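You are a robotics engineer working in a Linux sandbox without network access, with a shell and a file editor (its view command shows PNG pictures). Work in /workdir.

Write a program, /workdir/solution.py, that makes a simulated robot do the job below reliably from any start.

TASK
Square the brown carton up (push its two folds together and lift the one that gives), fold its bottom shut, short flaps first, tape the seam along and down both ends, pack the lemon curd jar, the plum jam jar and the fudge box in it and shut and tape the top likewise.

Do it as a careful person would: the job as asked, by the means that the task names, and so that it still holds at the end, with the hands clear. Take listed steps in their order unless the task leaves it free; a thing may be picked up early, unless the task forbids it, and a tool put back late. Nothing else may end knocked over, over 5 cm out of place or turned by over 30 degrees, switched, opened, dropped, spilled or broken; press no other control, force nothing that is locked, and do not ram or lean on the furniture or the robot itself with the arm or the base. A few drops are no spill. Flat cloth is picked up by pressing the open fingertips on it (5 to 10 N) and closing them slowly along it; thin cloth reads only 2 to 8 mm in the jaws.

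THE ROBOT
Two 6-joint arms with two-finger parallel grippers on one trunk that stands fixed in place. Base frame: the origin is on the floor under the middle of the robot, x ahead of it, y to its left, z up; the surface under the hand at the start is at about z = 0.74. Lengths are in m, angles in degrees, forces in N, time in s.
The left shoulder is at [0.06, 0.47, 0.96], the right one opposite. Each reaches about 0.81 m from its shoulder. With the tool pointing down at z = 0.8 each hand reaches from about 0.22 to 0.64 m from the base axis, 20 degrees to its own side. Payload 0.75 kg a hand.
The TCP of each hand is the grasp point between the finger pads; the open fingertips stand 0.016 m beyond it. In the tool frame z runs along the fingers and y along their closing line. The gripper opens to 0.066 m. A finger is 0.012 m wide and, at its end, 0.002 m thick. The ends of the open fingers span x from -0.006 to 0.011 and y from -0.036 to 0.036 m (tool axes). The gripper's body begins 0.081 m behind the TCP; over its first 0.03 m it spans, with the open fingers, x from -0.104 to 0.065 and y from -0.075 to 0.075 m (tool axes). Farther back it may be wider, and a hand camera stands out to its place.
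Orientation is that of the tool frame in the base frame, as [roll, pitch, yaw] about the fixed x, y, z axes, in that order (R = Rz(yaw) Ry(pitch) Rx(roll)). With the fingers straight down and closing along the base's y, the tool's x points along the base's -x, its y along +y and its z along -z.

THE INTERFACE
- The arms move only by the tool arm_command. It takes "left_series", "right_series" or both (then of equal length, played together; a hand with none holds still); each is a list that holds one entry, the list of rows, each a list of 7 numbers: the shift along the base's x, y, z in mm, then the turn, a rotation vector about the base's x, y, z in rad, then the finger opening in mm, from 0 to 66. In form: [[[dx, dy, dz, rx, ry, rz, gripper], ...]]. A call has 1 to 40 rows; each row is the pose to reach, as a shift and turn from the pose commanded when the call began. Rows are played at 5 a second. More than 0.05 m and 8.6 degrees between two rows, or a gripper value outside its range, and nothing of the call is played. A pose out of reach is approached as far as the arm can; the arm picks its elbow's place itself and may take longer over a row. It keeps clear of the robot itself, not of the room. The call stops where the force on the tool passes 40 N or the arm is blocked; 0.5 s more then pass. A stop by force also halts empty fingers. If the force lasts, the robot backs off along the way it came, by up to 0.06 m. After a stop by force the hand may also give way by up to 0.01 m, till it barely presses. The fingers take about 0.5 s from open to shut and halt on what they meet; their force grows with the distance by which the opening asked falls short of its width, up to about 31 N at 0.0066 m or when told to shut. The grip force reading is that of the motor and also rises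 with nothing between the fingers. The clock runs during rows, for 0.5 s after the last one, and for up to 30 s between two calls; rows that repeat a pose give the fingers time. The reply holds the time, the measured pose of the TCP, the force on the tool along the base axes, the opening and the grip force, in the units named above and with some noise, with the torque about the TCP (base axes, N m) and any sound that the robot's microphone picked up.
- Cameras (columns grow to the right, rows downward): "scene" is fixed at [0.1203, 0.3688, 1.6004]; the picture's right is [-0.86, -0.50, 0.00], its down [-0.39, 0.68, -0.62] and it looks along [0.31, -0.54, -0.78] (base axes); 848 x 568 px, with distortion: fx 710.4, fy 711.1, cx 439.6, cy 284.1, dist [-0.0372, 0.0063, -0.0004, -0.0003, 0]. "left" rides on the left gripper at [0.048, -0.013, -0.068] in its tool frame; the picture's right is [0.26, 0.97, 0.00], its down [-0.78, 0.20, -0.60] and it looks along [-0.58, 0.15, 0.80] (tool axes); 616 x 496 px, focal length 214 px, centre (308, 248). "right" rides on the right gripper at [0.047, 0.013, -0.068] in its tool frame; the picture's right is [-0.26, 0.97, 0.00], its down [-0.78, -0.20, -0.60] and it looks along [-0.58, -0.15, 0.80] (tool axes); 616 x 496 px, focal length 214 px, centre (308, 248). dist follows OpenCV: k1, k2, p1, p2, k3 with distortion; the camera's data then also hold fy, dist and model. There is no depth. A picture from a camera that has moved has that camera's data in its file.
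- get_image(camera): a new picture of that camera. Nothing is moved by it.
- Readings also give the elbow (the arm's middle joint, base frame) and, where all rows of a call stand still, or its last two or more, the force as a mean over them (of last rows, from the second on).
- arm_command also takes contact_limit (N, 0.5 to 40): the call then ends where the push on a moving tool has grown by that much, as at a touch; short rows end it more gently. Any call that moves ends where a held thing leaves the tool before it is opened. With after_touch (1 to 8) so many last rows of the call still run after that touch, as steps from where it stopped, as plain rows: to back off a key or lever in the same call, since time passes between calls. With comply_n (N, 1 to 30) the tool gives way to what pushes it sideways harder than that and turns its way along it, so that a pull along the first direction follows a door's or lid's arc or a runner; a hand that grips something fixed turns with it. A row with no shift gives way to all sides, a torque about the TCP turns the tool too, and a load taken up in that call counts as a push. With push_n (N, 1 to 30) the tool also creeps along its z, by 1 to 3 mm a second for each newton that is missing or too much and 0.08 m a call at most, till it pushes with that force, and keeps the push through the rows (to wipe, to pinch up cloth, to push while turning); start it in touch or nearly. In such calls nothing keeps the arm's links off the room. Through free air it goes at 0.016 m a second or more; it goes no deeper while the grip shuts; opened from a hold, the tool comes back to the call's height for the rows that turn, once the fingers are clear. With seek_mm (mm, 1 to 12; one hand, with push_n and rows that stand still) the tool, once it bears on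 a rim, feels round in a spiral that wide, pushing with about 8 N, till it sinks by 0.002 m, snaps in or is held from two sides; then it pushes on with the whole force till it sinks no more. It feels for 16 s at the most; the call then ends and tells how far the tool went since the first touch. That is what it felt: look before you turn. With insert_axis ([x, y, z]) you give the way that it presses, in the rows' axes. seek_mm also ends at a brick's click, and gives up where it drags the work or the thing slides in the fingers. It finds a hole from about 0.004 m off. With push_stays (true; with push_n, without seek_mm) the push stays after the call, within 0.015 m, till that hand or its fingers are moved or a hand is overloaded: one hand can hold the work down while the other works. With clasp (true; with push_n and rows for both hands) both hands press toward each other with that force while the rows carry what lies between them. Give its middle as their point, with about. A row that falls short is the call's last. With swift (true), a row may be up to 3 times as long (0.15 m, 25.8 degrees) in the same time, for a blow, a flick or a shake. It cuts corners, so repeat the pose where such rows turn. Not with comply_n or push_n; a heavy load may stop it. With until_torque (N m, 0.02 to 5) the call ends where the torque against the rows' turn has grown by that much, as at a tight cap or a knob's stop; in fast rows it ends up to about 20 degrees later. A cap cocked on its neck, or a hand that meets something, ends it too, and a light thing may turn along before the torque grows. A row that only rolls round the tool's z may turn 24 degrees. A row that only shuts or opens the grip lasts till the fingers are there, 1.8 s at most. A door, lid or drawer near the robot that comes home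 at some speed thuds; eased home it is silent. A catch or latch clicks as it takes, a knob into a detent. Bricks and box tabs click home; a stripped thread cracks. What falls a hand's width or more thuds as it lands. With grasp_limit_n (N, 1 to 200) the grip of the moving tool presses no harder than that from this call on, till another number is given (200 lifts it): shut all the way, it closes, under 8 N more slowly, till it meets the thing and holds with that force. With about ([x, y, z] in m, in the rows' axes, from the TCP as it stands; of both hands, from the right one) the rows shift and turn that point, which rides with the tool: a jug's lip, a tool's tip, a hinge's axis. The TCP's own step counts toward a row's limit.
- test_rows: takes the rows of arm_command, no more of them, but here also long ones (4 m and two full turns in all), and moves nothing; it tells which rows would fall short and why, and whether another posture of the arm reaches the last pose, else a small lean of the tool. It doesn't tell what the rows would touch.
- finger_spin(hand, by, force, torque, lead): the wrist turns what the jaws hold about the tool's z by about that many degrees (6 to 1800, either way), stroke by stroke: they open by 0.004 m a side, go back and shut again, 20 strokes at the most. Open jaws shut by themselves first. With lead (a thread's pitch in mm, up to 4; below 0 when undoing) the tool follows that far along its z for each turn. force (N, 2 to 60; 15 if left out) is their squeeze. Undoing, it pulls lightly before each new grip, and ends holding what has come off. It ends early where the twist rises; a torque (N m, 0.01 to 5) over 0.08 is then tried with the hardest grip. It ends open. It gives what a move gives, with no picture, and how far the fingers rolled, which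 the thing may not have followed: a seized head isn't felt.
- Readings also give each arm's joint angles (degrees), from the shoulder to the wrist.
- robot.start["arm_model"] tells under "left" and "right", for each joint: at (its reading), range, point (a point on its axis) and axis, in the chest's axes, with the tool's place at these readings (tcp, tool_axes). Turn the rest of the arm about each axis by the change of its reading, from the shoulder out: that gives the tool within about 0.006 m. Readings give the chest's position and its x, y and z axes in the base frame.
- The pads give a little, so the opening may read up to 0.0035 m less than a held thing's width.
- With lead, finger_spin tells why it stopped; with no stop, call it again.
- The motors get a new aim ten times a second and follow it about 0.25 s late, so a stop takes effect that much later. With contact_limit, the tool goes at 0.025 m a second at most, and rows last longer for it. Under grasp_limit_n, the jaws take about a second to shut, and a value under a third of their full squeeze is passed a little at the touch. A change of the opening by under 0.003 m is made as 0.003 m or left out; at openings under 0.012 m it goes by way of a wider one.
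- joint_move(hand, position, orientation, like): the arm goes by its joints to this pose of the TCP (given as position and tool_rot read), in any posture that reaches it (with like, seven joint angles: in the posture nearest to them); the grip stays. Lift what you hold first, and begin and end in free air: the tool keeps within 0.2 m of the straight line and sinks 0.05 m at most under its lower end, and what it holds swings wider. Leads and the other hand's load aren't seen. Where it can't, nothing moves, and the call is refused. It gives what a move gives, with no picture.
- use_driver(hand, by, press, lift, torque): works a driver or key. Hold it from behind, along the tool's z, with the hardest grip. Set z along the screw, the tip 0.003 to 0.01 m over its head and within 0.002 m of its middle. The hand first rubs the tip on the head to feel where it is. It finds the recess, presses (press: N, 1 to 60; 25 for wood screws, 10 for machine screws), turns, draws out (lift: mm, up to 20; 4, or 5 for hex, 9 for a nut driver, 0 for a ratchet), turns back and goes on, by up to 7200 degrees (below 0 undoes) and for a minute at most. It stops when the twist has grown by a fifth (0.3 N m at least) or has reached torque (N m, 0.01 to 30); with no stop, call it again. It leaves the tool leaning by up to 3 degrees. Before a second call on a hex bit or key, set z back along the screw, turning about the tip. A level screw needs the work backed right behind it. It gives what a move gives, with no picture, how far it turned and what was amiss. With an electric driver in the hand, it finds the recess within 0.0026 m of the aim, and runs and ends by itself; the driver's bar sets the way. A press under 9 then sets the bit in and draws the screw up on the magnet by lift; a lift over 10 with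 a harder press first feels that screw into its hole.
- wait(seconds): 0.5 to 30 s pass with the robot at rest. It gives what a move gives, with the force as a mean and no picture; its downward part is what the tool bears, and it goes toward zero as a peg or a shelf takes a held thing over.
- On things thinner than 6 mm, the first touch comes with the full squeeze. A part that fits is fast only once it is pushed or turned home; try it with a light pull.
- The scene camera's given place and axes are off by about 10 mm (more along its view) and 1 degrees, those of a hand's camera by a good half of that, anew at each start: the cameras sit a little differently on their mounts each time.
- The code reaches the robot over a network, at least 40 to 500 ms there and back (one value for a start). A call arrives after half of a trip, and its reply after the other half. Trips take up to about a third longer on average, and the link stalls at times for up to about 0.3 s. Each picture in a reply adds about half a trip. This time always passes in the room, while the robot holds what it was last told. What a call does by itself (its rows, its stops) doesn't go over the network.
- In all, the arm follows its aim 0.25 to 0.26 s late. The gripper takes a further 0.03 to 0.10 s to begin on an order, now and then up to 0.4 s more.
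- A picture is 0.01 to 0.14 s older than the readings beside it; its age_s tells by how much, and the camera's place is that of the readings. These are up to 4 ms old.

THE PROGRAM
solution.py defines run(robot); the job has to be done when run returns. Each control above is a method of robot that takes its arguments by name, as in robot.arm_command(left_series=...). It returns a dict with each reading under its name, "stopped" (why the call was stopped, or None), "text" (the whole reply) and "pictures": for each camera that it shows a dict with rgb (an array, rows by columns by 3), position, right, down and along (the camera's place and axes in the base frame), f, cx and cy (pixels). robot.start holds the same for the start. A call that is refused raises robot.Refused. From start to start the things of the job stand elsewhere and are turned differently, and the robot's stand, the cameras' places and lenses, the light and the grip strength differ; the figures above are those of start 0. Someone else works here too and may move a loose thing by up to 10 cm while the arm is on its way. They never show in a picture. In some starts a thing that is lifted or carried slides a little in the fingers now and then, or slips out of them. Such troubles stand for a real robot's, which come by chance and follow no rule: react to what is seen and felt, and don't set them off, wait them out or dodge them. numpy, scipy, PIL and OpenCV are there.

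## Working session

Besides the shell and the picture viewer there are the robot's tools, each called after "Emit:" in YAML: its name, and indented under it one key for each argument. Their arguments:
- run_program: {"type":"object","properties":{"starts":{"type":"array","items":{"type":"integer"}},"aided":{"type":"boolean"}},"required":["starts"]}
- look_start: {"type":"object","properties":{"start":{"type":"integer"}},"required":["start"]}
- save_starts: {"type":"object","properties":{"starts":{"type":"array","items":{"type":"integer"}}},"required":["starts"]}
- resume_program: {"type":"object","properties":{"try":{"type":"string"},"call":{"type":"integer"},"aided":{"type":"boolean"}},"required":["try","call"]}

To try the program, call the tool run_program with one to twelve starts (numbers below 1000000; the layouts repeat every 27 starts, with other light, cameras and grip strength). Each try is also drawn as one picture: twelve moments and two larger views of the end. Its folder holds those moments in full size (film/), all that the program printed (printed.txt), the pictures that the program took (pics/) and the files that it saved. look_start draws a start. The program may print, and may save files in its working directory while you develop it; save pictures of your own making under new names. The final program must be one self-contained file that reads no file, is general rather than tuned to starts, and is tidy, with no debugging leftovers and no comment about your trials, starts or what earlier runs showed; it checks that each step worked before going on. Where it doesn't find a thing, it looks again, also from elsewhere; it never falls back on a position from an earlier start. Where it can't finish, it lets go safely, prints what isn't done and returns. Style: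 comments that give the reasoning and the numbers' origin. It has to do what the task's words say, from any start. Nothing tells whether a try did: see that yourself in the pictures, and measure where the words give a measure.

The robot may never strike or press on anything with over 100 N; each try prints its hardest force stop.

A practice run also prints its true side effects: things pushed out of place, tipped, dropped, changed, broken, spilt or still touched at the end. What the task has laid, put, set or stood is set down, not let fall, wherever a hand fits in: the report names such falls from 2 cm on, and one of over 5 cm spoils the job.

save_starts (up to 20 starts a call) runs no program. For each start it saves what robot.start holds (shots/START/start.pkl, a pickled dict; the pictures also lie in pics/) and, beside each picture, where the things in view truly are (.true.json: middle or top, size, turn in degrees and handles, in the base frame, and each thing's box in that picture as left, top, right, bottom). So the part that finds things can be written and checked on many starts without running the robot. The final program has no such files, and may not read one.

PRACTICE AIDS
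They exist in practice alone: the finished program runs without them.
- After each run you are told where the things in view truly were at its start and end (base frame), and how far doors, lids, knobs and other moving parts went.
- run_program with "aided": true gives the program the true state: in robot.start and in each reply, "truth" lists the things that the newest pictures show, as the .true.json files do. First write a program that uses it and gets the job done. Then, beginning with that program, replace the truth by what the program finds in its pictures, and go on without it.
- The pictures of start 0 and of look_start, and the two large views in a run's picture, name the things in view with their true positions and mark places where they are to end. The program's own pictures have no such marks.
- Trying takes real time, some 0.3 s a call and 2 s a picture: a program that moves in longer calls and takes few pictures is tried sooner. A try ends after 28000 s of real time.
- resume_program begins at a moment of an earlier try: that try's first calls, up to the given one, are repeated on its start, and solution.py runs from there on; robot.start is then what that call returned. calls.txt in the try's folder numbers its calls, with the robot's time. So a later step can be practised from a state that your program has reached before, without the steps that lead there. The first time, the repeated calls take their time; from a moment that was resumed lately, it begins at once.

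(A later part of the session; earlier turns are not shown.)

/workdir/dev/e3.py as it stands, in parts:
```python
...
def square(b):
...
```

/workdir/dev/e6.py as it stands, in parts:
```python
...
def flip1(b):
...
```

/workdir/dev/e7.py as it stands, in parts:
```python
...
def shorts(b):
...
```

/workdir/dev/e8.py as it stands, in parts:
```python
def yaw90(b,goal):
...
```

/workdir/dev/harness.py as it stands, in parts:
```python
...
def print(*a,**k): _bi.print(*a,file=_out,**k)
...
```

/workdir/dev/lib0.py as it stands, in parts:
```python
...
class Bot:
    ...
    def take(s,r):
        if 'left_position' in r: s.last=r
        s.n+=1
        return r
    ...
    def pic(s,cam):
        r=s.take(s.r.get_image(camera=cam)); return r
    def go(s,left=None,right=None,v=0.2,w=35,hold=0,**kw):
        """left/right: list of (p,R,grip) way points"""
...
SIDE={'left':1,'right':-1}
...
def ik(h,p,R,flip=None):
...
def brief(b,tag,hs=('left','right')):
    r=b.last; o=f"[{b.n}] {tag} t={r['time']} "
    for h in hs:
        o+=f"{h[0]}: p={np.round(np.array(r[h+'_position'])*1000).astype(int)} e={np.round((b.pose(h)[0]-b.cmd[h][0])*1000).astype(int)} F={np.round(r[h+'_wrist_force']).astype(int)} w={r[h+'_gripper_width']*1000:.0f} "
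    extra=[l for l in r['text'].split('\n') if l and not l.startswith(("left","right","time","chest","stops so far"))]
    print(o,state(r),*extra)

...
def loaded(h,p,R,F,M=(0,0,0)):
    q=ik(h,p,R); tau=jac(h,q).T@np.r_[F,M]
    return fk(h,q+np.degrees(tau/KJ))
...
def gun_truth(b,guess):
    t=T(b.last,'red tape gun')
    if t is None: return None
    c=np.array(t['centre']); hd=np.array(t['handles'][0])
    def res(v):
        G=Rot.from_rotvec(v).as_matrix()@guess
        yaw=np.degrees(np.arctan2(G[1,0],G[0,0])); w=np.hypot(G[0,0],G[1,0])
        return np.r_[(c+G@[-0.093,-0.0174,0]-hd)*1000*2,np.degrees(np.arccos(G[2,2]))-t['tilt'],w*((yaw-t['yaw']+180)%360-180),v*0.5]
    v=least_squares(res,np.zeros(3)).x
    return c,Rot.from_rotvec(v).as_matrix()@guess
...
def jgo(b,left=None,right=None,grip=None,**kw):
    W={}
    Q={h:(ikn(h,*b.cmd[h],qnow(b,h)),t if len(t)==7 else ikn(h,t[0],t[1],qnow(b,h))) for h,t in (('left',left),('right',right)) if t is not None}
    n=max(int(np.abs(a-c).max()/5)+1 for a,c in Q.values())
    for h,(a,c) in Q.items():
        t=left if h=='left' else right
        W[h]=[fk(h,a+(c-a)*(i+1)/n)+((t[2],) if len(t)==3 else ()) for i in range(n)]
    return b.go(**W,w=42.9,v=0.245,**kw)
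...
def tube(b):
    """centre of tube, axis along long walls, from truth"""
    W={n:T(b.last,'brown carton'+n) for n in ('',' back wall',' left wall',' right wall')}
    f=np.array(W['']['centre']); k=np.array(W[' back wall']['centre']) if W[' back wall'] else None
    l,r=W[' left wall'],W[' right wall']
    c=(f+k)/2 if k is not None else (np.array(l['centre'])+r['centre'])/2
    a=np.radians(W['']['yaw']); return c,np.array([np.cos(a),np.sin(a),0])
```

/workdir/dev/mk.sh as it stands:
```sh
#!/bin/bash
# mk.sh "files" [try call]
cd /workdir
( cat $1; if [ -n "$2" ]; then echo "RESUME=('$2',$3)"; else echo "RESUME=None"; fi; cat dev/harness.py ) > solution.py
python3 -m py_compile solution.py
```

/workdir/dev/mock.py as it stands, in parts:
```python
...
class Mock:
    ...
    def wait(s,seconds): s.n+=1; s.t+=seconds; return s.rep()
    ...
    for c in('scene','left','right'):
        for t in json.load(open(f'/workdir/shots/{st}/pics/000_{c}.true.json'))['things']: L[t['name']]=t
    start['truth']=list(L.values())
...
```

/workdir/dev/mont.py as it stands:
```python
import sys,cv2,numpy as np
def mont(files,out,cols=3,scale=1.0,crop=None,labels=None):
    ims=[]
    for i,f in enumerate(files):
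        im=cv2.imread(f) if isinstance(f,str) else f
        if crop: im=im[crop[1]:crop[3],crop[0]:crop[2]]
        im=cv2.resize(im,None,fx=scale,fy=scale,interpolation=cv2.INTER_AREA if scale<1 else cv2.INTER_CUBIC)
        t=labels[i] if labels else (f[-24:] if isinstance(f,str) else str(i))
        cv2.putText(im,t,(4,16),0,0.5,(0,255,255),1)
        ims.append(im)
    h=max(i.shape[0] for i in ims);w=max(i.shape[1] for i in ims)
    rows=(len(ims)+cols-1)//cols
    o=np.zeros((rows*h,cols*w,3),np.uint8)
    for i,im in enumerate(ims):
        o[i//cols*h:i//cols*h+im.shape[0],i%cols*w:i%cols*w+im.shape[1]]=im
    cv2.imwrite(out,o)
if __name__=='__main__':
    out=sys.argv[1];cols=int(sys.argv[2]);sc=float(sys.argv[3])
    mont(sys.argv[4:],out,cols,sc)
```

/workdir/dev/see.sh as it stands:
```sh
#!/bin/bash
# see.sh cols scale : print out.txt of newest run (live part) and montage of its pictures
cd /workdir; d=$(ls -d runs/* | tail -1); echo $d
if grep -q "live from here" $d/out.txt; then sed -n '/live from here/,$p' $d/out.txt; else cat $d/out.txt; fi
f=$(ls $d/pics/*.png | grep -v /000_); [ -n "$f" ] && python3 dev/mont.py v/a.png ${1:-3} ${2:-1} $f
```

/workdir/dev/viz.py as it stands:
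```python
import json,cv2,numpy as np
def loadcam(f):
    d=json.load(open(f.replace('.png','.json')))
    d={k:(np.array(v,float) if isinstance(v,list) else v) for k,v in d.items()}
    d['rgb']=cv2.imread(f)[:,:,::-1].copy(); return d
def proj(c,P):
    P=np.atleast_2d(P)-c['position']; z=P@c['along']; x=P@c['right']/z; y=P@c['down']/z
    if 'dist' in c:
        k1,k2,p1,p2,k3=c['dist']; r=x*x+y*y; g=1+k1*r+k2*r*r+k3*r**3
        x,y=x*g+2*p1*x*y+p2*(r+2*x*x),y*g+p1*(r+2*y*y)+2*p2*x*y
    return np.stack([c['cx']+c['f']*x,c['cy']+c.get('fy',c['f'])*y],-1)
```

View /workdir/v/a.png

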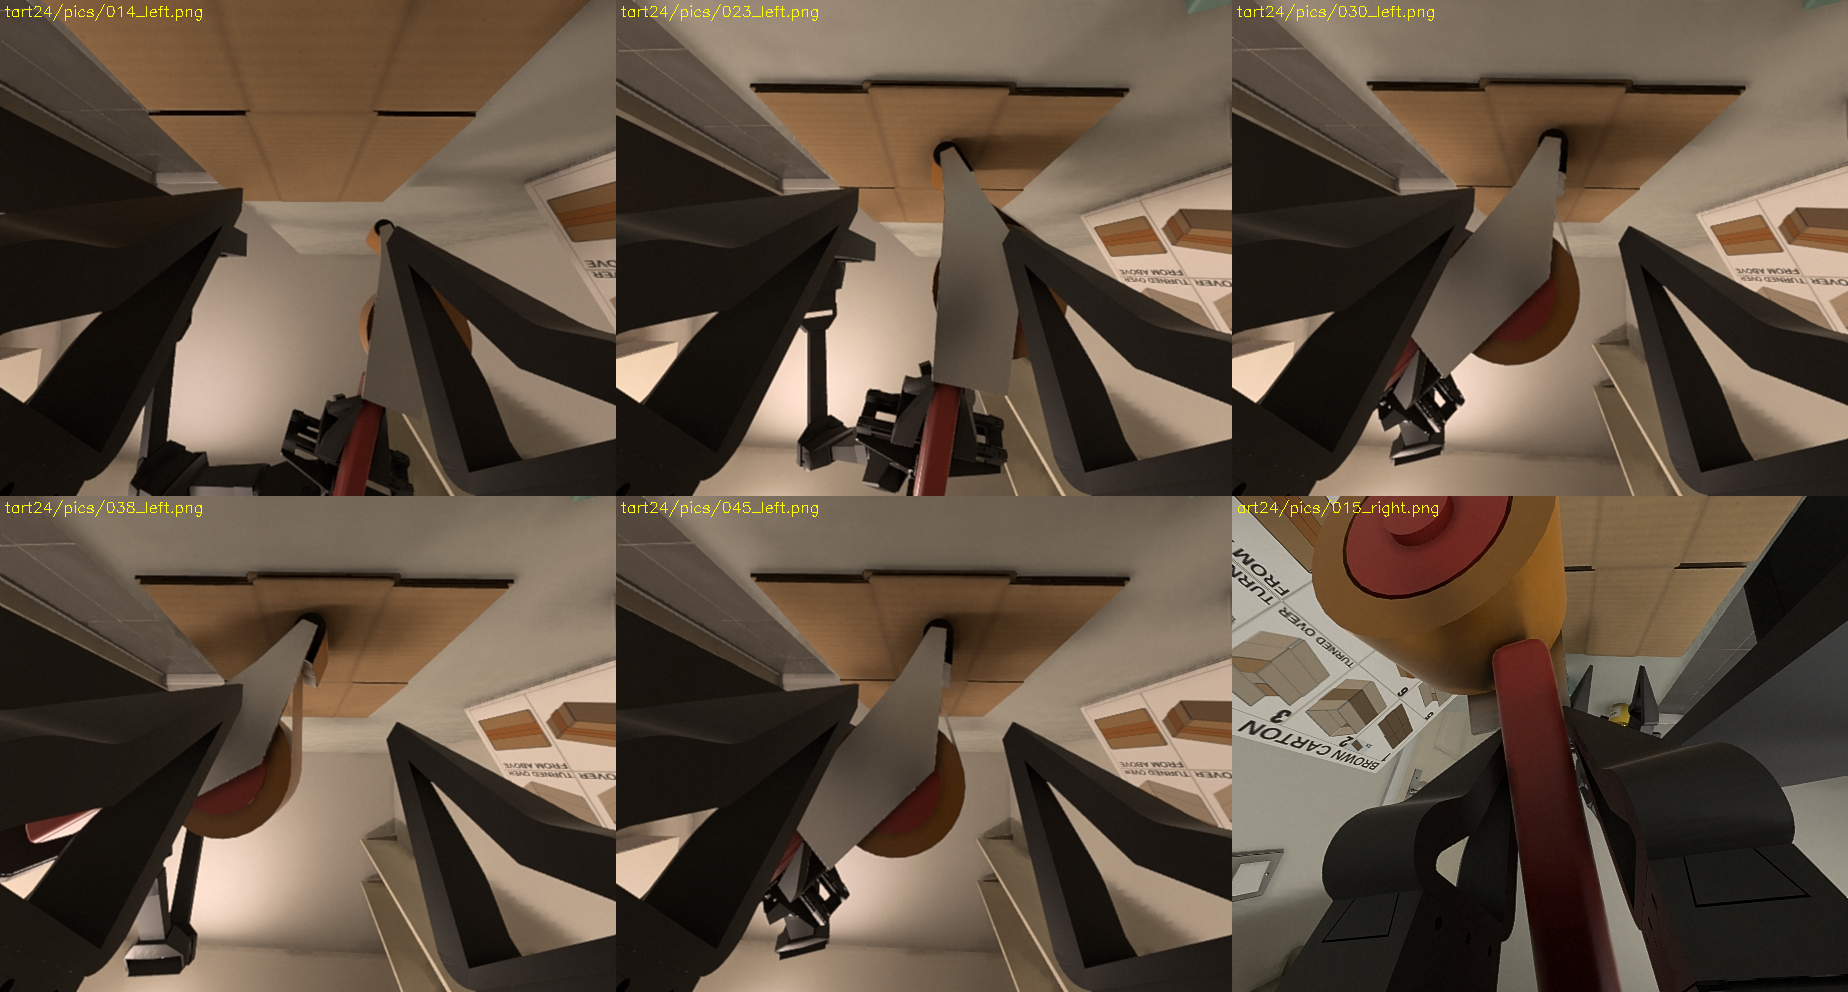

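View /workdir/v/leaf.png

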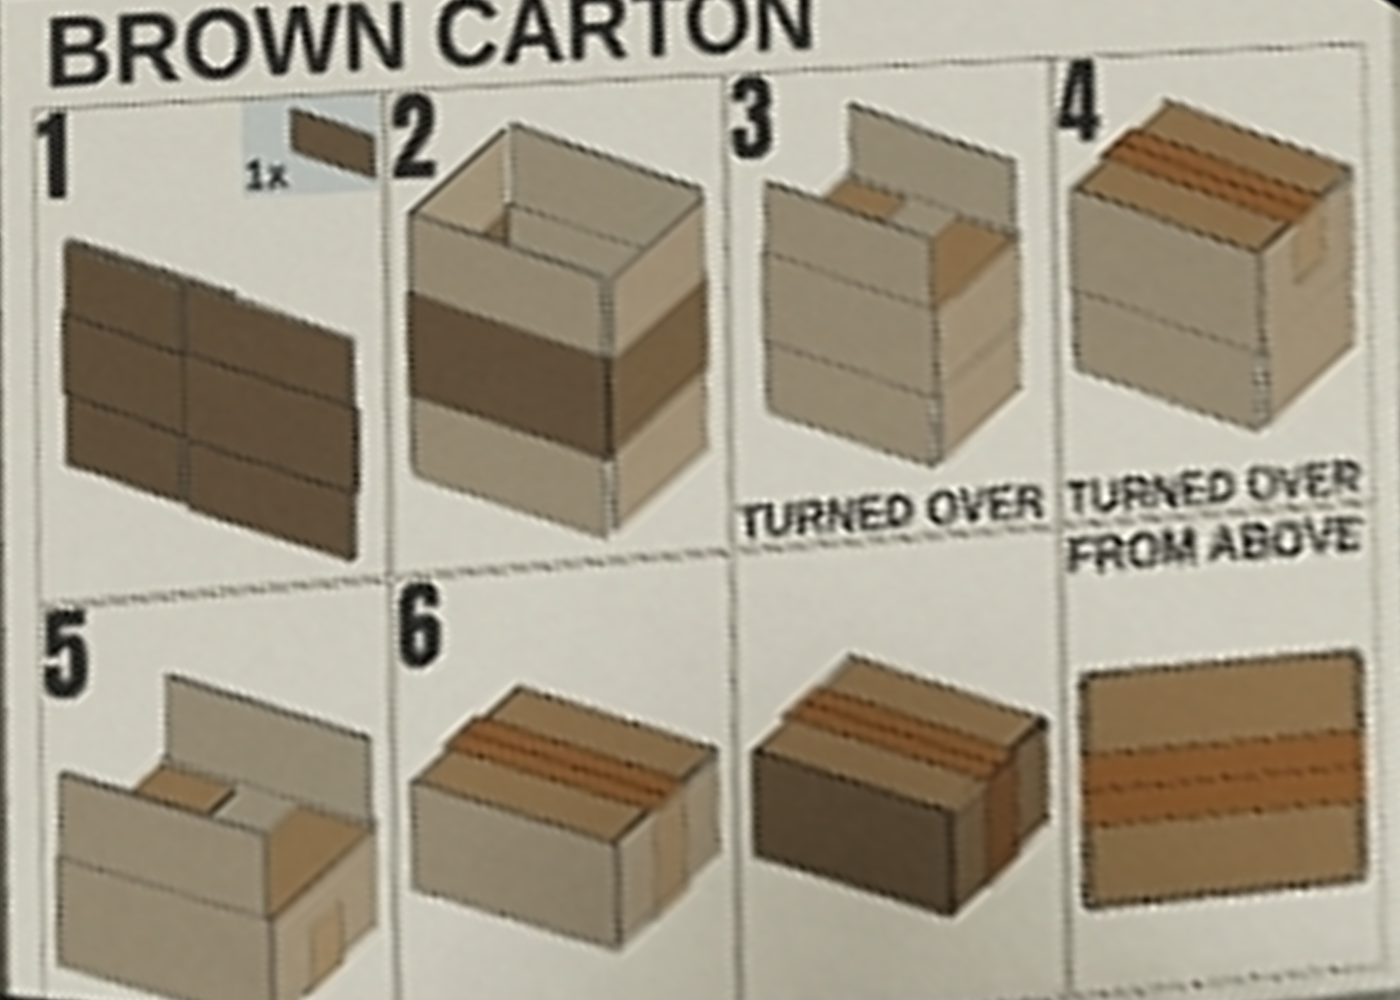

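```bash
cd /workdir; python3 - <<'E'
import sys,json,cv2,numpy as np
sys.path.insert(0,'dev')
from viz import *
from mont import mont
L=[]
for s in range(27):
  for cam in ('scene','right'):
    f=f'shots/{s}/pics/000_{cam}.png'
    t=[x for x in json.load(open(f.replace('.png','.true.json')))['things'] if x['name']=='red tape gun']
    if t and 'box' in t[0]:
        b=t[0]['box']; print(s,cam,b,(b[2]-b[0])*(b[3]-b[1]), t[0]['centre'],t[0]['size'],t[0]['yaw'])
E
python3 - <<'E'
import cv2,numpy as np,sys
sys.path.insert(0,'/workdir/dev')
from mont import mont
L=[cv2.imread('/workdir/runs/016_start24/pics/%s_left.png'%n)[100:380,230:430] for n in ('023','030','038','049','053')]
L=[np.clip((im/255.)**0.8*290,0,255).astype(np.uint8)[::-1,::-1].copy() for im in L]
mont(L,'/workdir/v/a.png',5,2.2)
E
```

```text
1 scene [351, 116, 473, 174] 7076 [0.464, -0.499, 0.769] [0.307, 0.125, 0.058] 31.0
1 right [68, 210, 227, 301] 14469 [0.464, -0.499, 0.769] [0.307, 0.125, 0.058] 31.0
2 scene [557, 130, 691, 254] 16616 [0.479, -0.612, 0.769] [0.307, 0.125, 0.058] -5.0
2 right [92, 148, 212, 271] 14760 [0.479, -0.612, 0.769] [0.307, 0.125, 0.058] -5.0
3 scene [490, 499, 727, 586] 20619 [0.468, -0.609, 0.769] [0.307, 0.125, 0.058] -2.0
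3 right [66, 123, 210, 265] 20448 [0.468, -0.609, 0.769] [0.307, 0.125, 0.058] -2.0
4 scene [521, 486, 703, 586] 18200 [0.422, -0.47, 0.769] [0.307, 0.125, 0.058] 20.0
4 right [18, 174, 192, 283] 18966 [0.422, -0.47, 0.769] [0.307, 0.125, 0.058] 20.0
5 scene [467, 516, 665, 586] 13860 [0.46, -0.53, 0.769] [0.307, 0.125, 0.058] 28.0
5 right [97, 130, 248, 267] 20687 [0.46, -0.53, 0.769] [0.307, 0.125, 0.058] 28.0
13 scene [458, 178, 597, 216] 5282 [0.478, -0.551, 0.769] [0.307, 0.125, 0.058] 15.0
13 right [20, 123, 210, 306] 34770 [0.478, -0.551, 0.769] [0.307, 0.125, 0.058] 15.0
17 scene [489, 160, 645, 229] 10764 [0.453, -0.507, 0.769] [0.307, 0.125, 0.058] 19.0
17 right [12, 194, 184, 324] 22360 [0.453, -0.507, 0.769] [0.307, 0.125, 0.058] 19.0
24 scene [349, 98, 409, 154] 3360 [0.46, -0.494, 0.769] [0.307, 0.125, 0.058] 10.0
24 right [49, 145, 214, 273] 21120 [0.46, -0.494, 0.769] [0.307, 0.125, 0.058] 10.0
25 scene [534, 413, 611, 557] 11088 [0.437, -0.631, 0.769] [0.307, 0.125, 0.058] 30.0
25 right [23, 175, 206, 299] 22692 [0.437, -0.631, 0.769] [0.307, 0.125, 0.058] 30.0
26 scene [532, 504, 706, 586] 14268 [0.44, -0.506, 0.769] [0.307, 0.125, 0.058] 10.0
26 right [0, 134, 178, 284] 26700 [0.44, -0.506, 0.769] [0.307, 0.125, 0.058] 10.0
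```

View /workdir/v/a.png

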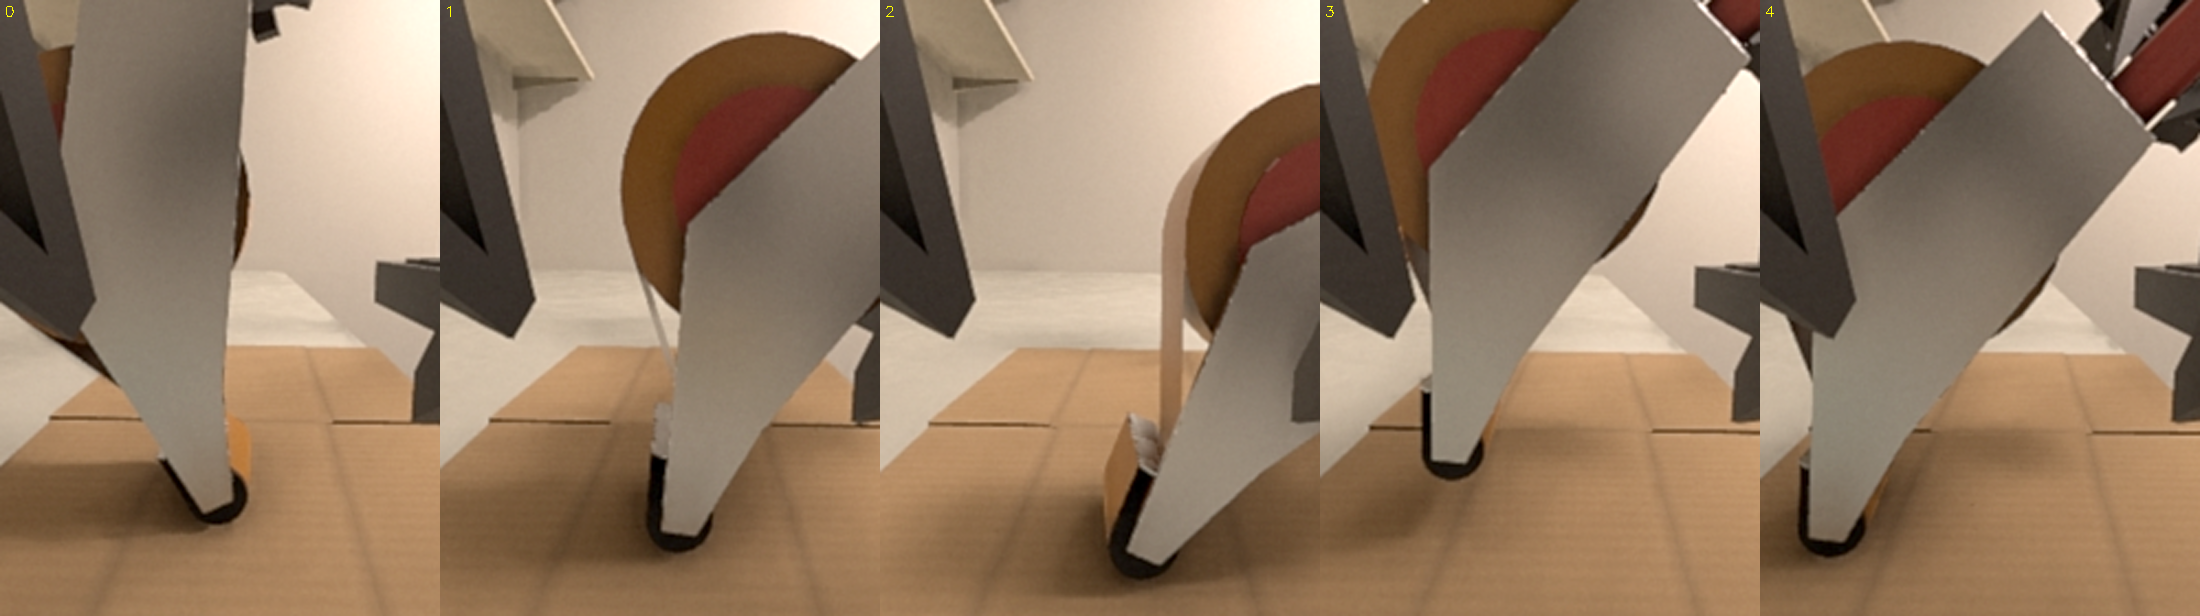

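```bash
cd /workdir; cat > dev/e10.py <<'E'
def longs(b,top=0.9125):
    c,u=tube(b); print('tube',c,u); u=u*np.sign(u[0]); n=np.cross(Z,u); c[2]=top
    def pt(h,s,hh,el,x,g=50,F=0,Fz=0):
        d=-n*SIDE[h]; H=c-0.0767*d; e=np.radians(el)
        z=d*np.cos(e)-Z*np.sin(e); X=d*np.sin(e)+Z*np.cos(e); R=np.column_stack([X,np.cross(z,X),z])
        return loaded(h,H+s*d+hh*Z+x*u-R@[-0.006*(h=='left'),0,0.016],R,F*d-Fz*Z)+(g,)
    def fold(h,el,x,g):
        L=[pt(h,-0.025,0.06,el,x,g)]
        for a in (0,20,45,70,90):
            a=np.radians(a); r=0.058; M=0.2*min(1,a/0.3)
            L.append(pt(h,r*np.sin(a),r*np.cos(a)+0.002,el,x,g,(M/r+1.5)*np.cos(a),(M/r+7)*np.sin(a)))
        return L
    b.go(left=fold('left',35,-0.03,50),v=0.08); brief(b,'left flap')
    b.go(right=(None,None,30),hold=1); p,R=b.cmd['right']
    b.go(right=[(p+0.085*Z,R),(p+0.10*Z-0.05*n,R)]); 
    b.grip['right']=50
    jgo(b,right=ik('right',*pt('right',-0.05,0.08,35,0.0)[:2],False)); brief(b,'let go')
    b.go(right=fold('right',35,0.0,50),v=0.08); brief(b,'right flap')
    b.pic('scene'); b.pic('left'); b.pic('right'); b.take(b.r.wait(seconds=0.5))
    return pt
def run(robot):
    b=Bot(robot); square(b); flip1(b); shorts(b); yaw90(b,np.array([0.385,-0.11,0])); pt=longs(b)
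E
bash dev/mk.sh "dev/lib0.py dev/e3.py dev/e6.py dev/e7.py dev/e8.py dev/e10.py" 032_start11 63
```

```text
(no output)
```

Emit:
resume_program:
  try: "032_start11"
  call: 63
  aided: true

```text
start 11: the program ran to its end; ended at 118 s after 9 calls; force stops 0; side effects: gift carton is still touched; gift carton left bottom is still touched; gift carton back bottom is still touched; picture: runs/033_start11/film.png
truly, at the start (base frame, m): brown carton middle [0.494, -0.057, 0.742], turned -88.0 degrees; lemon curd jar middle [0.336, 0.157, 0.772], turned 67.0 degrees; brown carton inside top [0.452, -0.058, 0.818], turned -88.0 degrees; plum jam jar middle [0.69, 0.217, 0.772], turned 40.0 degrees; fudge box middle [0.558, 0.223, 0.757], turned 90.0 degrees; brown carton left bottom flap middle [0.411, -0.029, 0.748], turned to 0.0 degrees (shut 90.0, open 0.0); brown carton front bottom flap middle [0.408, -0.06, 0.742], turned to 0.0 degrees (shut 90.0, open 0.0); brown carton back bottom flap middle [0.413, -0.209, 0.751], turned to 0.0 degrees (shut 90.0, open 0.0); brown carton left wall middle [0.493, -0.027, 0.748], turned to 2.0 degrees (shut 90.0, open 0.0); brown carton right bottom flap middle [0.418, -0.239, 0.744], turned to -0.0 degrees (shut 90.0, open 0.0); brown carton back wall middle [0.499, -0.207, 0.751], turned to 178.0 degrees (shut 90.0, open 0.0); brown carton left top flap middle [0.576, -0.024, 0.748], turned to 0.0 degrees (shut 90.0, open 0.0); brown carton right wall middle [0.5, -0.237, 0.744], turned to 2.0 degrees (shut 90.0, open 0.0); brown carton front top flap middle [0.581, -0.054, 0.742], turned to 0.0 degrees (shut 90.0, open 0.0); brown carton back top flap middle [0.586, -0.204, 0.751],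 turned to 0.0 degrees (shut 90.0, open 0.0)
truly, at the end (base frame, m): brown carton middle [0.401, -0.128, 0.864], turned 9.0 degrees; brown carton inside top [0.388, -0.053, 0.906], turned 9.0 degrees; plum jam jar middle [0.69, 0.217, 0.772], turned 40.0 degrees; fudge box middle [0.558, 0.223, 0.757], turned 90.0 degrees; brown carton left bottom flap middle [0.323, -0.065, 0.901], turned to 100.0 degrees (shut 90.0, open 0.0); brown carton front bottom flap middle [0.4, -0.126, 0.95], turned to 2.8 degrees (shut 90.0, open 0.0); brown carton back bottom flap middle [0.388, -0.013, 0.911], turned to 90.4 degrees (shut 90.0, open 0.0); brown carton left wall middle [0.286, -0.069, 0.863], turned to 87.4 degrees (shut 90.0, open 0.0); brown carton right bottom flap middle [0.459, -0.039, 0.904], turned to 95.0 degrees (shut 90.0, open 0.0); brown carton front top flap middle [0.401, -0.132, 0.778], turned to -5.2 degrees (shut 90.0, open 0.0); brown carton right wall middle [0.497, -0.035, 0.864], turned to 87.4 degrees (shut 90.0, open 0.0); brown carton left top flap middle [0.286, -0.07, 0.781], turned to -0.0 degrees (shut 90.0, open 0.0); brown carton right top flap middle [0.497, -0.035, 0.781], turned to -0.0 degrees (shut 90.0, open 0.0); red tape gun middle [0.549, -0.487, 0.769], turned -13.0 degrees; carton leaflet middle [0.812, -0.106, 0.873], turned -85.0 degrees
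truly, parts that move: brown carton left bottom flap turns from 90 (shut) to 0 (open) degrees: 0 at the start, 0 to 100 on the way, 100 at the end; brown carton front bottom flap turns from 90 (shut) to 0 (open) degrees: 0 at the start, -0.4 to 3 on the way, 2.8 at the end; brown carton back bottom flap turns from 90 (shut) to 0 (open) degrees: 0 at the start, 0 to 90.5 on the way, 90.4 at the end; brown carton left wall turns from 90 (shut) to 0 (open) degrees: 2 at the start, 2 to 87.9 on the way, 87.4 at the end; brown carton right bottom flap turns from 90 (shut) to 0 (open) degrees: -0 at the start, -0 to 95 on the way, 95 at the end; brown carton back wall turns from 90 (shut) to 0 (open) degrees: 178 at the start, 92.1 to 178 on the way, 92.6 at the end; brown carton left top flap turns from 90 (shut) to 0 (open) degrees: 0 at the start, 0 to 0 on the way, -0 at the end; brown carton right wall turns from 90 (shut) to 0 (open) degrees: 2 at the start, 2 to 87.9 on the way, 87.4 at the end
```

```bash
cd /workdir; bash dev/see.sh 3 0.8
```

```text
runs/033_start11
======== live from here
[63] left flap t=100.1 l: p=[360 -85 922] e=[ 5 -5 31] F=[-2  4 16] w=50 r: p=[ 394 -190  939] e=[ 3 -3  4] F=[-4 -3  3] w=2  C[0.394, -0.193, 0.864] yaw3.0 tilt90 fbf=3 bbf=90 lbf=95 lw=87 rbf=94 rw=87 
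[67] let go t=113.3 l: p=[361 -86 922] e=[ 6 -6 31] F=[ 0  2 15] w=50 r: p=[ 402 -253 1000] e=[ 3  1 -2] F=[ 8  1 -2] w=50  C[0.394, -0.193, 0.864] yaw3.0 tilt90 bbf=90 lbf=95 fbf=1 lw=87 rbf=94 rw=87 
[68] right flap t=116.5 l: p=[366 -80 909] e=[11  0 18] F=[ 2  0 11] w=50 r: p=[ 396 -155  907] e=[ 7 -3  6] F=[ 1 -2  2] w=50  C[0.401, -0.128, 0.864] yaw9.0 tilt90 lbf=100 fbf=3 bbf=90 lw=87 rbf=95 ftf=-5 rw=87 btf=9 
```

View /workdir/v/a.png

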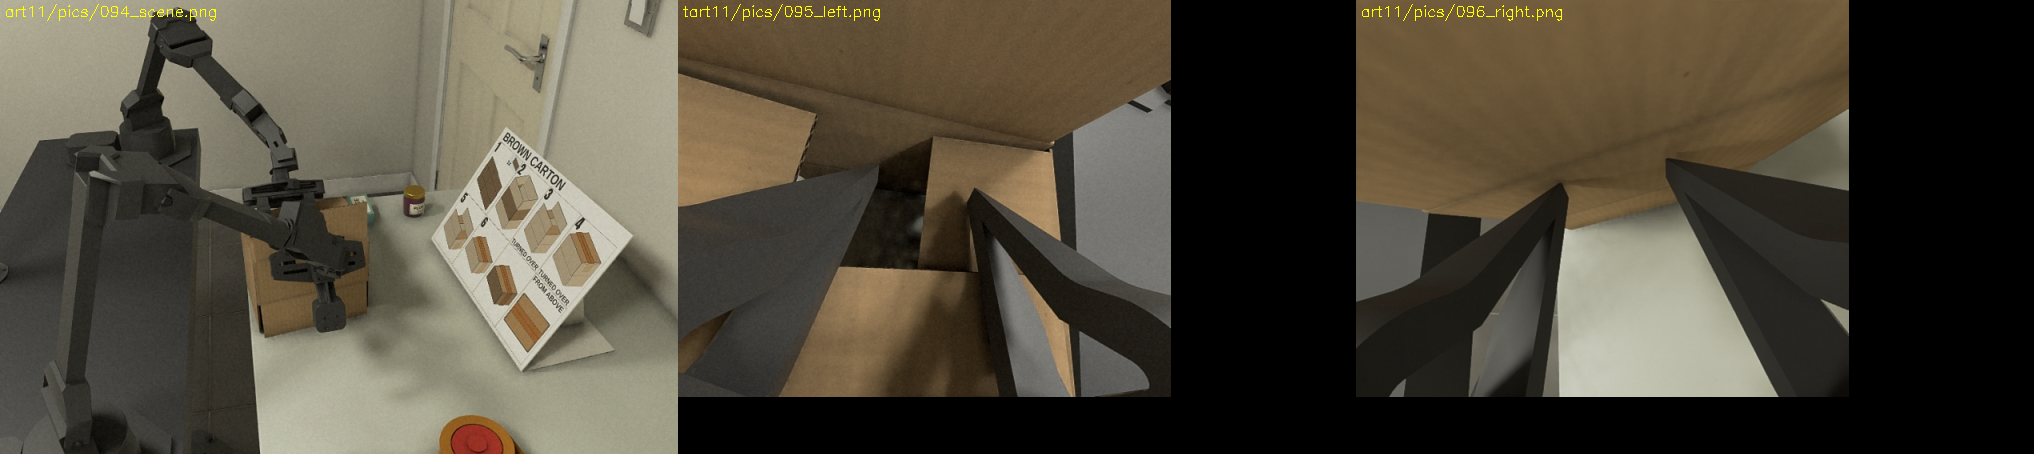

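```bash
cd /workdir; grep -h -o "fbf=[0-9-]*" runs/02[0-9]*/out.txt runs/03*/out.txt | sort | uniq -c | sort -k2 -t= -n | tr '\n' ' '; python3 - <<'E'
s=open('dev/e10.py').read()
s=s.replace("b.go(right=fold('right',35,0.0,50),v=0.08); brief(b,'right flap')\n","b.pic('scene')\n    for s in (-0.02,-0.01,-0.005,0,0.005,0.01,0.015,0.02,0.03):\n        b.go(right=pt('right',s,0.062,35,0.0,50),v=0.08); brief(b,f'right flap {s}')\n        if s in (-0.005,0.01): b.pic('left'); b.pic('right')\n")
open('dev/e10.py','w').write(s)
E
bash dev/mk.sh "dev/lib0.py dev/e3.py dev/e6.py dev/e7.py dev/e8.py dev/e10.py" 033_start11 67
```

```text
      1 fbf=-18       1 fbf=-12       1 fbf=-8      10 fbf=-6       1 fbf=-5      25 fbf=-1      16 fbf=1       6 fbf=2      12 fbf=3       4 fbf=4       3 fbf=5       5 fbf=6       2 fbf=7       4 fbf=8       2 fbf=9       1 fbf=10       1 fbf=14       1 fbf=16       1 fbf=17       1 fbf=18 
```

Emit:
resume_program:
  try: "033_start11"
  call: 67
  aided: true

```text
start 11: the program ran to its end; ended at 123 s after 18 calls; force stops 0; side effects: gift carton front bottom is still touched; gift carton back bottom is still touched; picture: runs/034_start11/film.png
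truly, at the start (base frame, m): brown carton middle [0.494, -0.057, 0.742], turned -88.0 degrees; lemon curd jar middle [0.336, 0.157, 0.772], turned 67.0 degrees; brown carton inside top [0.452, -0.058, 0.818], turned -88.0 degrees; plum jam jar middle [0.69, 0.217, 0.772], turned 40.0 degrees; fudge box middle [0.558, 0.223, 0.757], turned 90.0 degrees; brown carton left bottom flap middle [0.411, -0.029, 0.748], turned to 0.0 degrees (shut 90.0, open 0.0); brown carton front bottom flap middle [0.408, -0.06, 0.742], turned to 0.0 degrees (shut 90.0, open 0.0); brown carton back bottom flap middle [0.413, -0.209, 0.751], turned to 0.0 degrees (shut 90.0, open 0.0); brown carton left wall middle [0.493, -0.027, 0.748], turned to 2.0 degrees (shut 90.0, open 0.0); brown carton right bottom flap middle [0.418, -0.239, 0.744], turned to -0.0 degrees (shut 90.0, open 0.0); brown carton back wall middle [0.499, -0.207, 0.751], turned to 178.0 degrees (shut 90.0, open 0.0); brown carton left top flap middle [0.576, -0.024, 0.748], turned to 0.0 degrees (shut 90.0, open 0.0); brown carton right wall middle [0.5, -0.237, 0.744], turned to 2.0 degrees (shut 90.0, open 0.0); brown carton front top flap middle [0.581, -0.054, 0.742], turned to 0.0 degrees (shut 90.0, open 0.0); brown carton back top flap middle [0.586, -0.204, 0.751], turned to 0.0 degrees (shut 90.0, open 0.0)
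truly, at the end (base frame, m): brown carton middle [0.392, -0.172, 0.864], turned 3.0 degrees; lemon curd jar middle [0.336, 0.157, 0.772], turned 67.0 degrees; brown carton inside top [0.388, -0.095, 0.905], turned 3.0 degrees; plum jam jar middle [0.69, 0.217, 0.772], turned 40.0 degrees; fudge box middle [0.558, 0.223, 0.757], turned 90.0 degrees; brown carton front bottom flap middle [0.392, -0.165, 0.95], turned to 8.3 degrees (shut 90.0, open 0.0); brown carton left bottom flap middle [0.322, -0.1, 0.904], turned to 95.0 degrees (shut 90.0, open 0.0); brown carton back bottom flap middle [0.392, -0.056, 0.911], turned to 90.4 degrees (shut 90.0, open 0.0); brown carton back wall middle [0.39, -0.018, 0.862], turned to 92.6 degrees (shut 90.0, open 0.0); brown carton left wall middle [0.284, -0.101, 0.863], turned to 87.4 degrees (shut 90.0, open 0.0); brown carton right bottom flap middle [0.46, -0.089, 0.905], turned to 93.7 degrees (shut 90.0, open 0.0); brown carton right wall middle [0.498, -0.089, 0.863], turned to 87.4 degrees (shut 90.0, open 0.0); brown carton back top flap middle [0.39, -0.027, 0.777], turned to 12.5 degrees (shut 90.0, open 0.0); brown carton left top flap middle [0.284, -0.102, 0.781], turned to -0.0 degrees (shut 90.0, open 0.0); brown carton front top flap middle [0.392, -0.174, 0.778], turned to -1.5 degrees (shut 90.0, open 0.0); brown carton right top flap middle [0.498, -0.09, 0.781], turned to -0.0 degrees (shut 90.0, open 0.0)
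truly, parts that move: brown carton left bottom flap turns from 90 (shut) to 0 (open) degrees: 0 at the start, 0 to 95.1 on the way, 95 at the end; brown carton front bottom flap turns from 90 (shut) to 0 (open) degrees: 0 at the start, 0 to 8.3 on the way, 8.3 at the end; brown carton back bottom flap turns from 90 (shut) to 0 (open) degrees: 0 at the start, 0 to 90.4 on the way, 90.4 at the end; brown carton left wall turns from 90 (shut) to 0 (open) degrees: 2 at the start, 2 to 87.4 on the way, 87.4 at the end; brown carton right bottom flap turns from 90 (shut) to 0 (open) degrees: -0 at the start, -0 to 93.7 on the way, 93.7 at the end; brown carton back wall turns from 90 (shut) to 0 (open) degrees: 178 at the start, 92.6 to 178 on the way, 92.6 at the end; brown carton left top flap turns from 90 (shut) to 0 (open) degrees: 0 at the start, 0 to 0 on the way, -0 at the end; brown carton right wall turns from 90 (shut) to 0 (open) degrees: 2 at the start, 2 to 87.4 on the way, 87.4 at the end
```

```bash
cd /workdir; bash dev/see.sh 4 0.8
```

```text
runs/034_start11
======== live from here
[67] let go t=113.3 l: p=[361 -86 922] e=[ 6 -6 31] F=[ 0  2 15] w=50 r: p=[ 402 -253 1000] e=[ 3  1 -2] F=[ 8  1 -2] w=50  C[0.394, -0.193, 0.864] yaw3.0 tilt90 bbf=90 lbf=95 fbf=1 lw=87 rbf=94 rw=87 
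[69] right flap -0.02 t=115.0 l: p=[361 -86 922] e=[ 6 -6 31] F=[-1  2 15] w=50 r: p=[ 399 -224  989] e=[ 2 -1  5] F=[1 0 2] w=50  C[0.394, -0.193, 0.864] yaw3.0 tilt90 bbf=90 fbf=1 lbf=95 lw=87 rbf=94 rw=87 
[70] right flap -0.01 t=115.8 l: p=[361 -86 922] e=[ 6 -6 31] F=[-1  1 15] w=50 r: p=[ 397 -215  987] e=[ 0 -1  3] F=[-3 -2  1] w=50  C[0.394, -0.193, 0.864] yaw3.0 tilt90 fbf=1 bbf=90 lbf=95 lw=87 rbf=94 rw=87 
[71] right flap -0.005 t=116.6 l: p=[361 -86 922] e=[ 6 -6 31] F=[ 0  2 14] w=50 r: p=[ 398 -213  985] e=[ 1 -4  1] F=[-4 -4  2] w=50  C[0.393, -0.192, 0.864] yaw3.0 tilt90 fbf=2 bbf=90 lbf=95 lw=87 rbf=94 rw=87 
[74] right flap 0 t=117.6 l: p=[361 -86 922] e=[ 6 -6 31] F=[-1  2 15] w=50 r: p=[ 398 -209  984] e=[ 2 -6  1] F=[-6 -4  0] w=50  C[0.393, -0.19, 0.864] yaw3.0 tilt90 fbf=3 bbf=90 lbf=95 lw=87 rbf=94 rw=87 btf=2 ftf=-2 
[75] right flap 0.005 t=118.4 l: p=[361 -86 922] e=[ 6 -6 31] F=[ 0  0 15] w=50 r: p=[ 398 -205  984] e=[ 2 -6  0] F=[-7 -4  0] w=50  C[0.393, -0.187, 0.864] yaw3.0 tilt90 fbf=4 bbf=90 lbf=95 lw=87 rbf=94 rw=87 btf=4 ftf=-2 
[76] right flap 0.01 t=119.2 l: p=[361 -86 922] e=[ 6 -6 31] F=[-1  1 15] w=50 r: p=[ 398 -200  984] e=[ 2 -7  0] F=[-5 -4 -1] w=50  C[0.393, -0.183, 0.864] yaw3.0 tilt90 fbf=5 bbf=90 lbf=95 lw=87 rbf=94 rw=87 btf=7 ftf=-2 
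[79] right flap 0.015 t=120.2 l: p=[361 -86 922] e=[ 6 -6 31] F=[-2  1 14] w=50 r: p=[ 398 -196  984] e=[ 3 -7  1] F=[-6 -4  0] w=50  C[0.393, -0.179, 0.864] yaw3.0 tilt90 fbf=5 bbf=90 lbf=95 lw=87 rbf=94 rw=87 btf=10 ftf=-2 
[80] right flap 0.02 t=121.0 l: p=[361 -86 919] e=[ 6 -6 28] F=[ 0  1 17] w=50 r: p=[ 398 -189  984] e=[ 3 -6  0] F=[-5 -5  0] w=50  C[0.392, -0.172, 0.864] yaw3.0 tilt91 fbf=3 lbf=95 bbf=90 lw=87 rbf=94 rw=87 btf=12 ftf=-2 
[81] right flap 0.03 t=121.8 l: p=[361 -86 919] e=[ 6 -6 28] F=[ 1  1 14] w=50 r: p=[ 399 -184  983] e=[  4 -10   0] F=[-6 -6  0] w=50  C[0.392, -0.172, 0.864] yaw3.0 tilt91 fbf=8 lbf=95 bbf=90 lw=87 rbf=94 rw=87 btf=12 ftf=-2 
```

View /workdir/v/a.png

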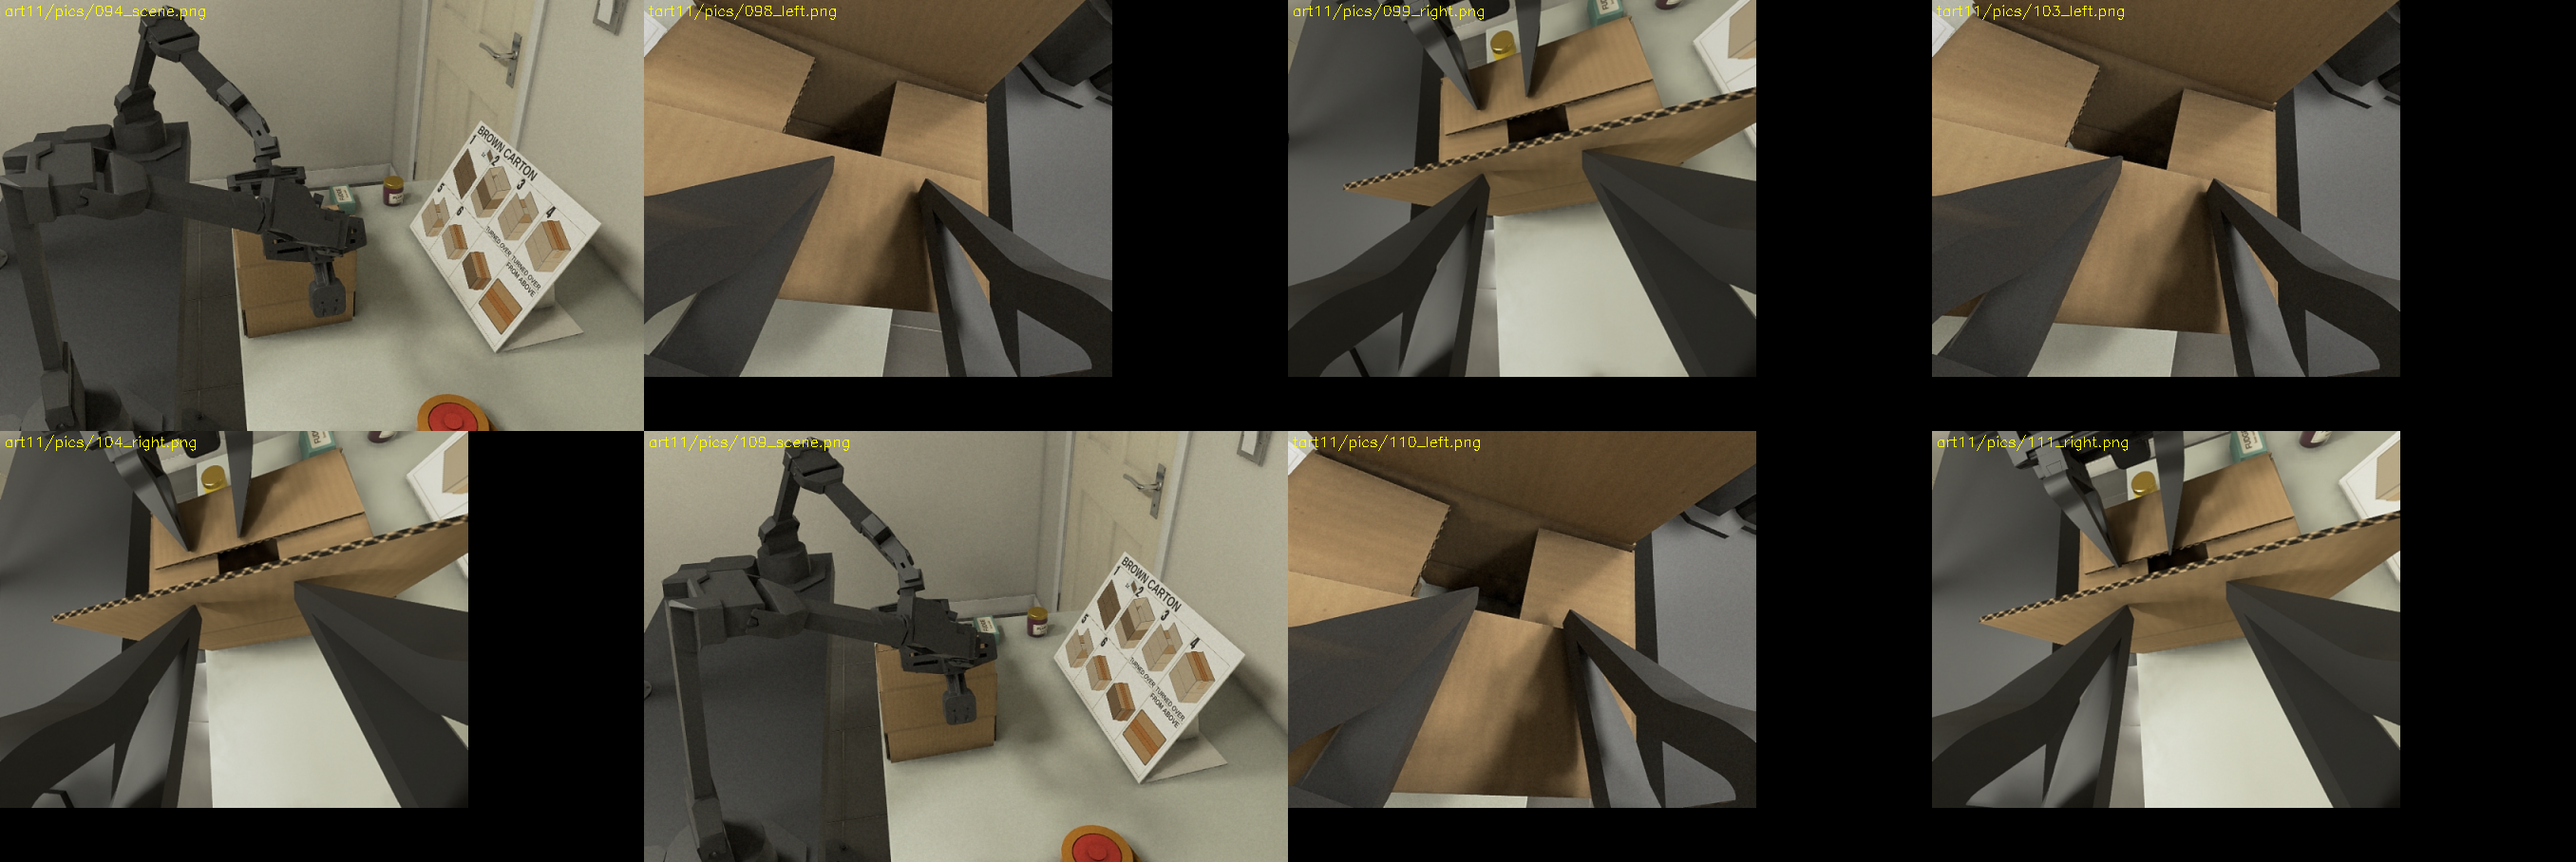

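```bash
cd /workdir; python3 - <<'E'
s=open('dev/e10.py').read()
a=s.index("    b.pic('scene')\n    for s in"); e=s.index("    return pt")
s=s[:a]+'''    b.go(right=pt('right',-0.08,0.12,35,0.0,50)); b.pic('right')
    for w in (0,2,4):
        for i in range(w): b.take(b.r.wait(seconds=30))
        L=fold('left',35,-0.03,50)
        b.go(left=[pt('left',0.05,0.04,35,-0.03),pt('left',0.03,0.075,35,-0.03)],v=0.08); brief(b,'up')
        b.take(b.r.wait(seconds=5)); brief(b,'up')
        b.go(left=[pt('left',0.035,0.05,35,-0.03),pt('left',0.05,0.02,35,-0.03,Fz=4),L[-1]],v=0.08); brief(b,'down')
'''+s[e:]
open('dev/e10.py','w').write(s)
E
bash dev/mk.sh "dev/lib0.py dev/e3.py dev/e6.py dev/e7.py dev/e8.py dev/e10.py" 033_start11 67
```

```text
(no output)
```

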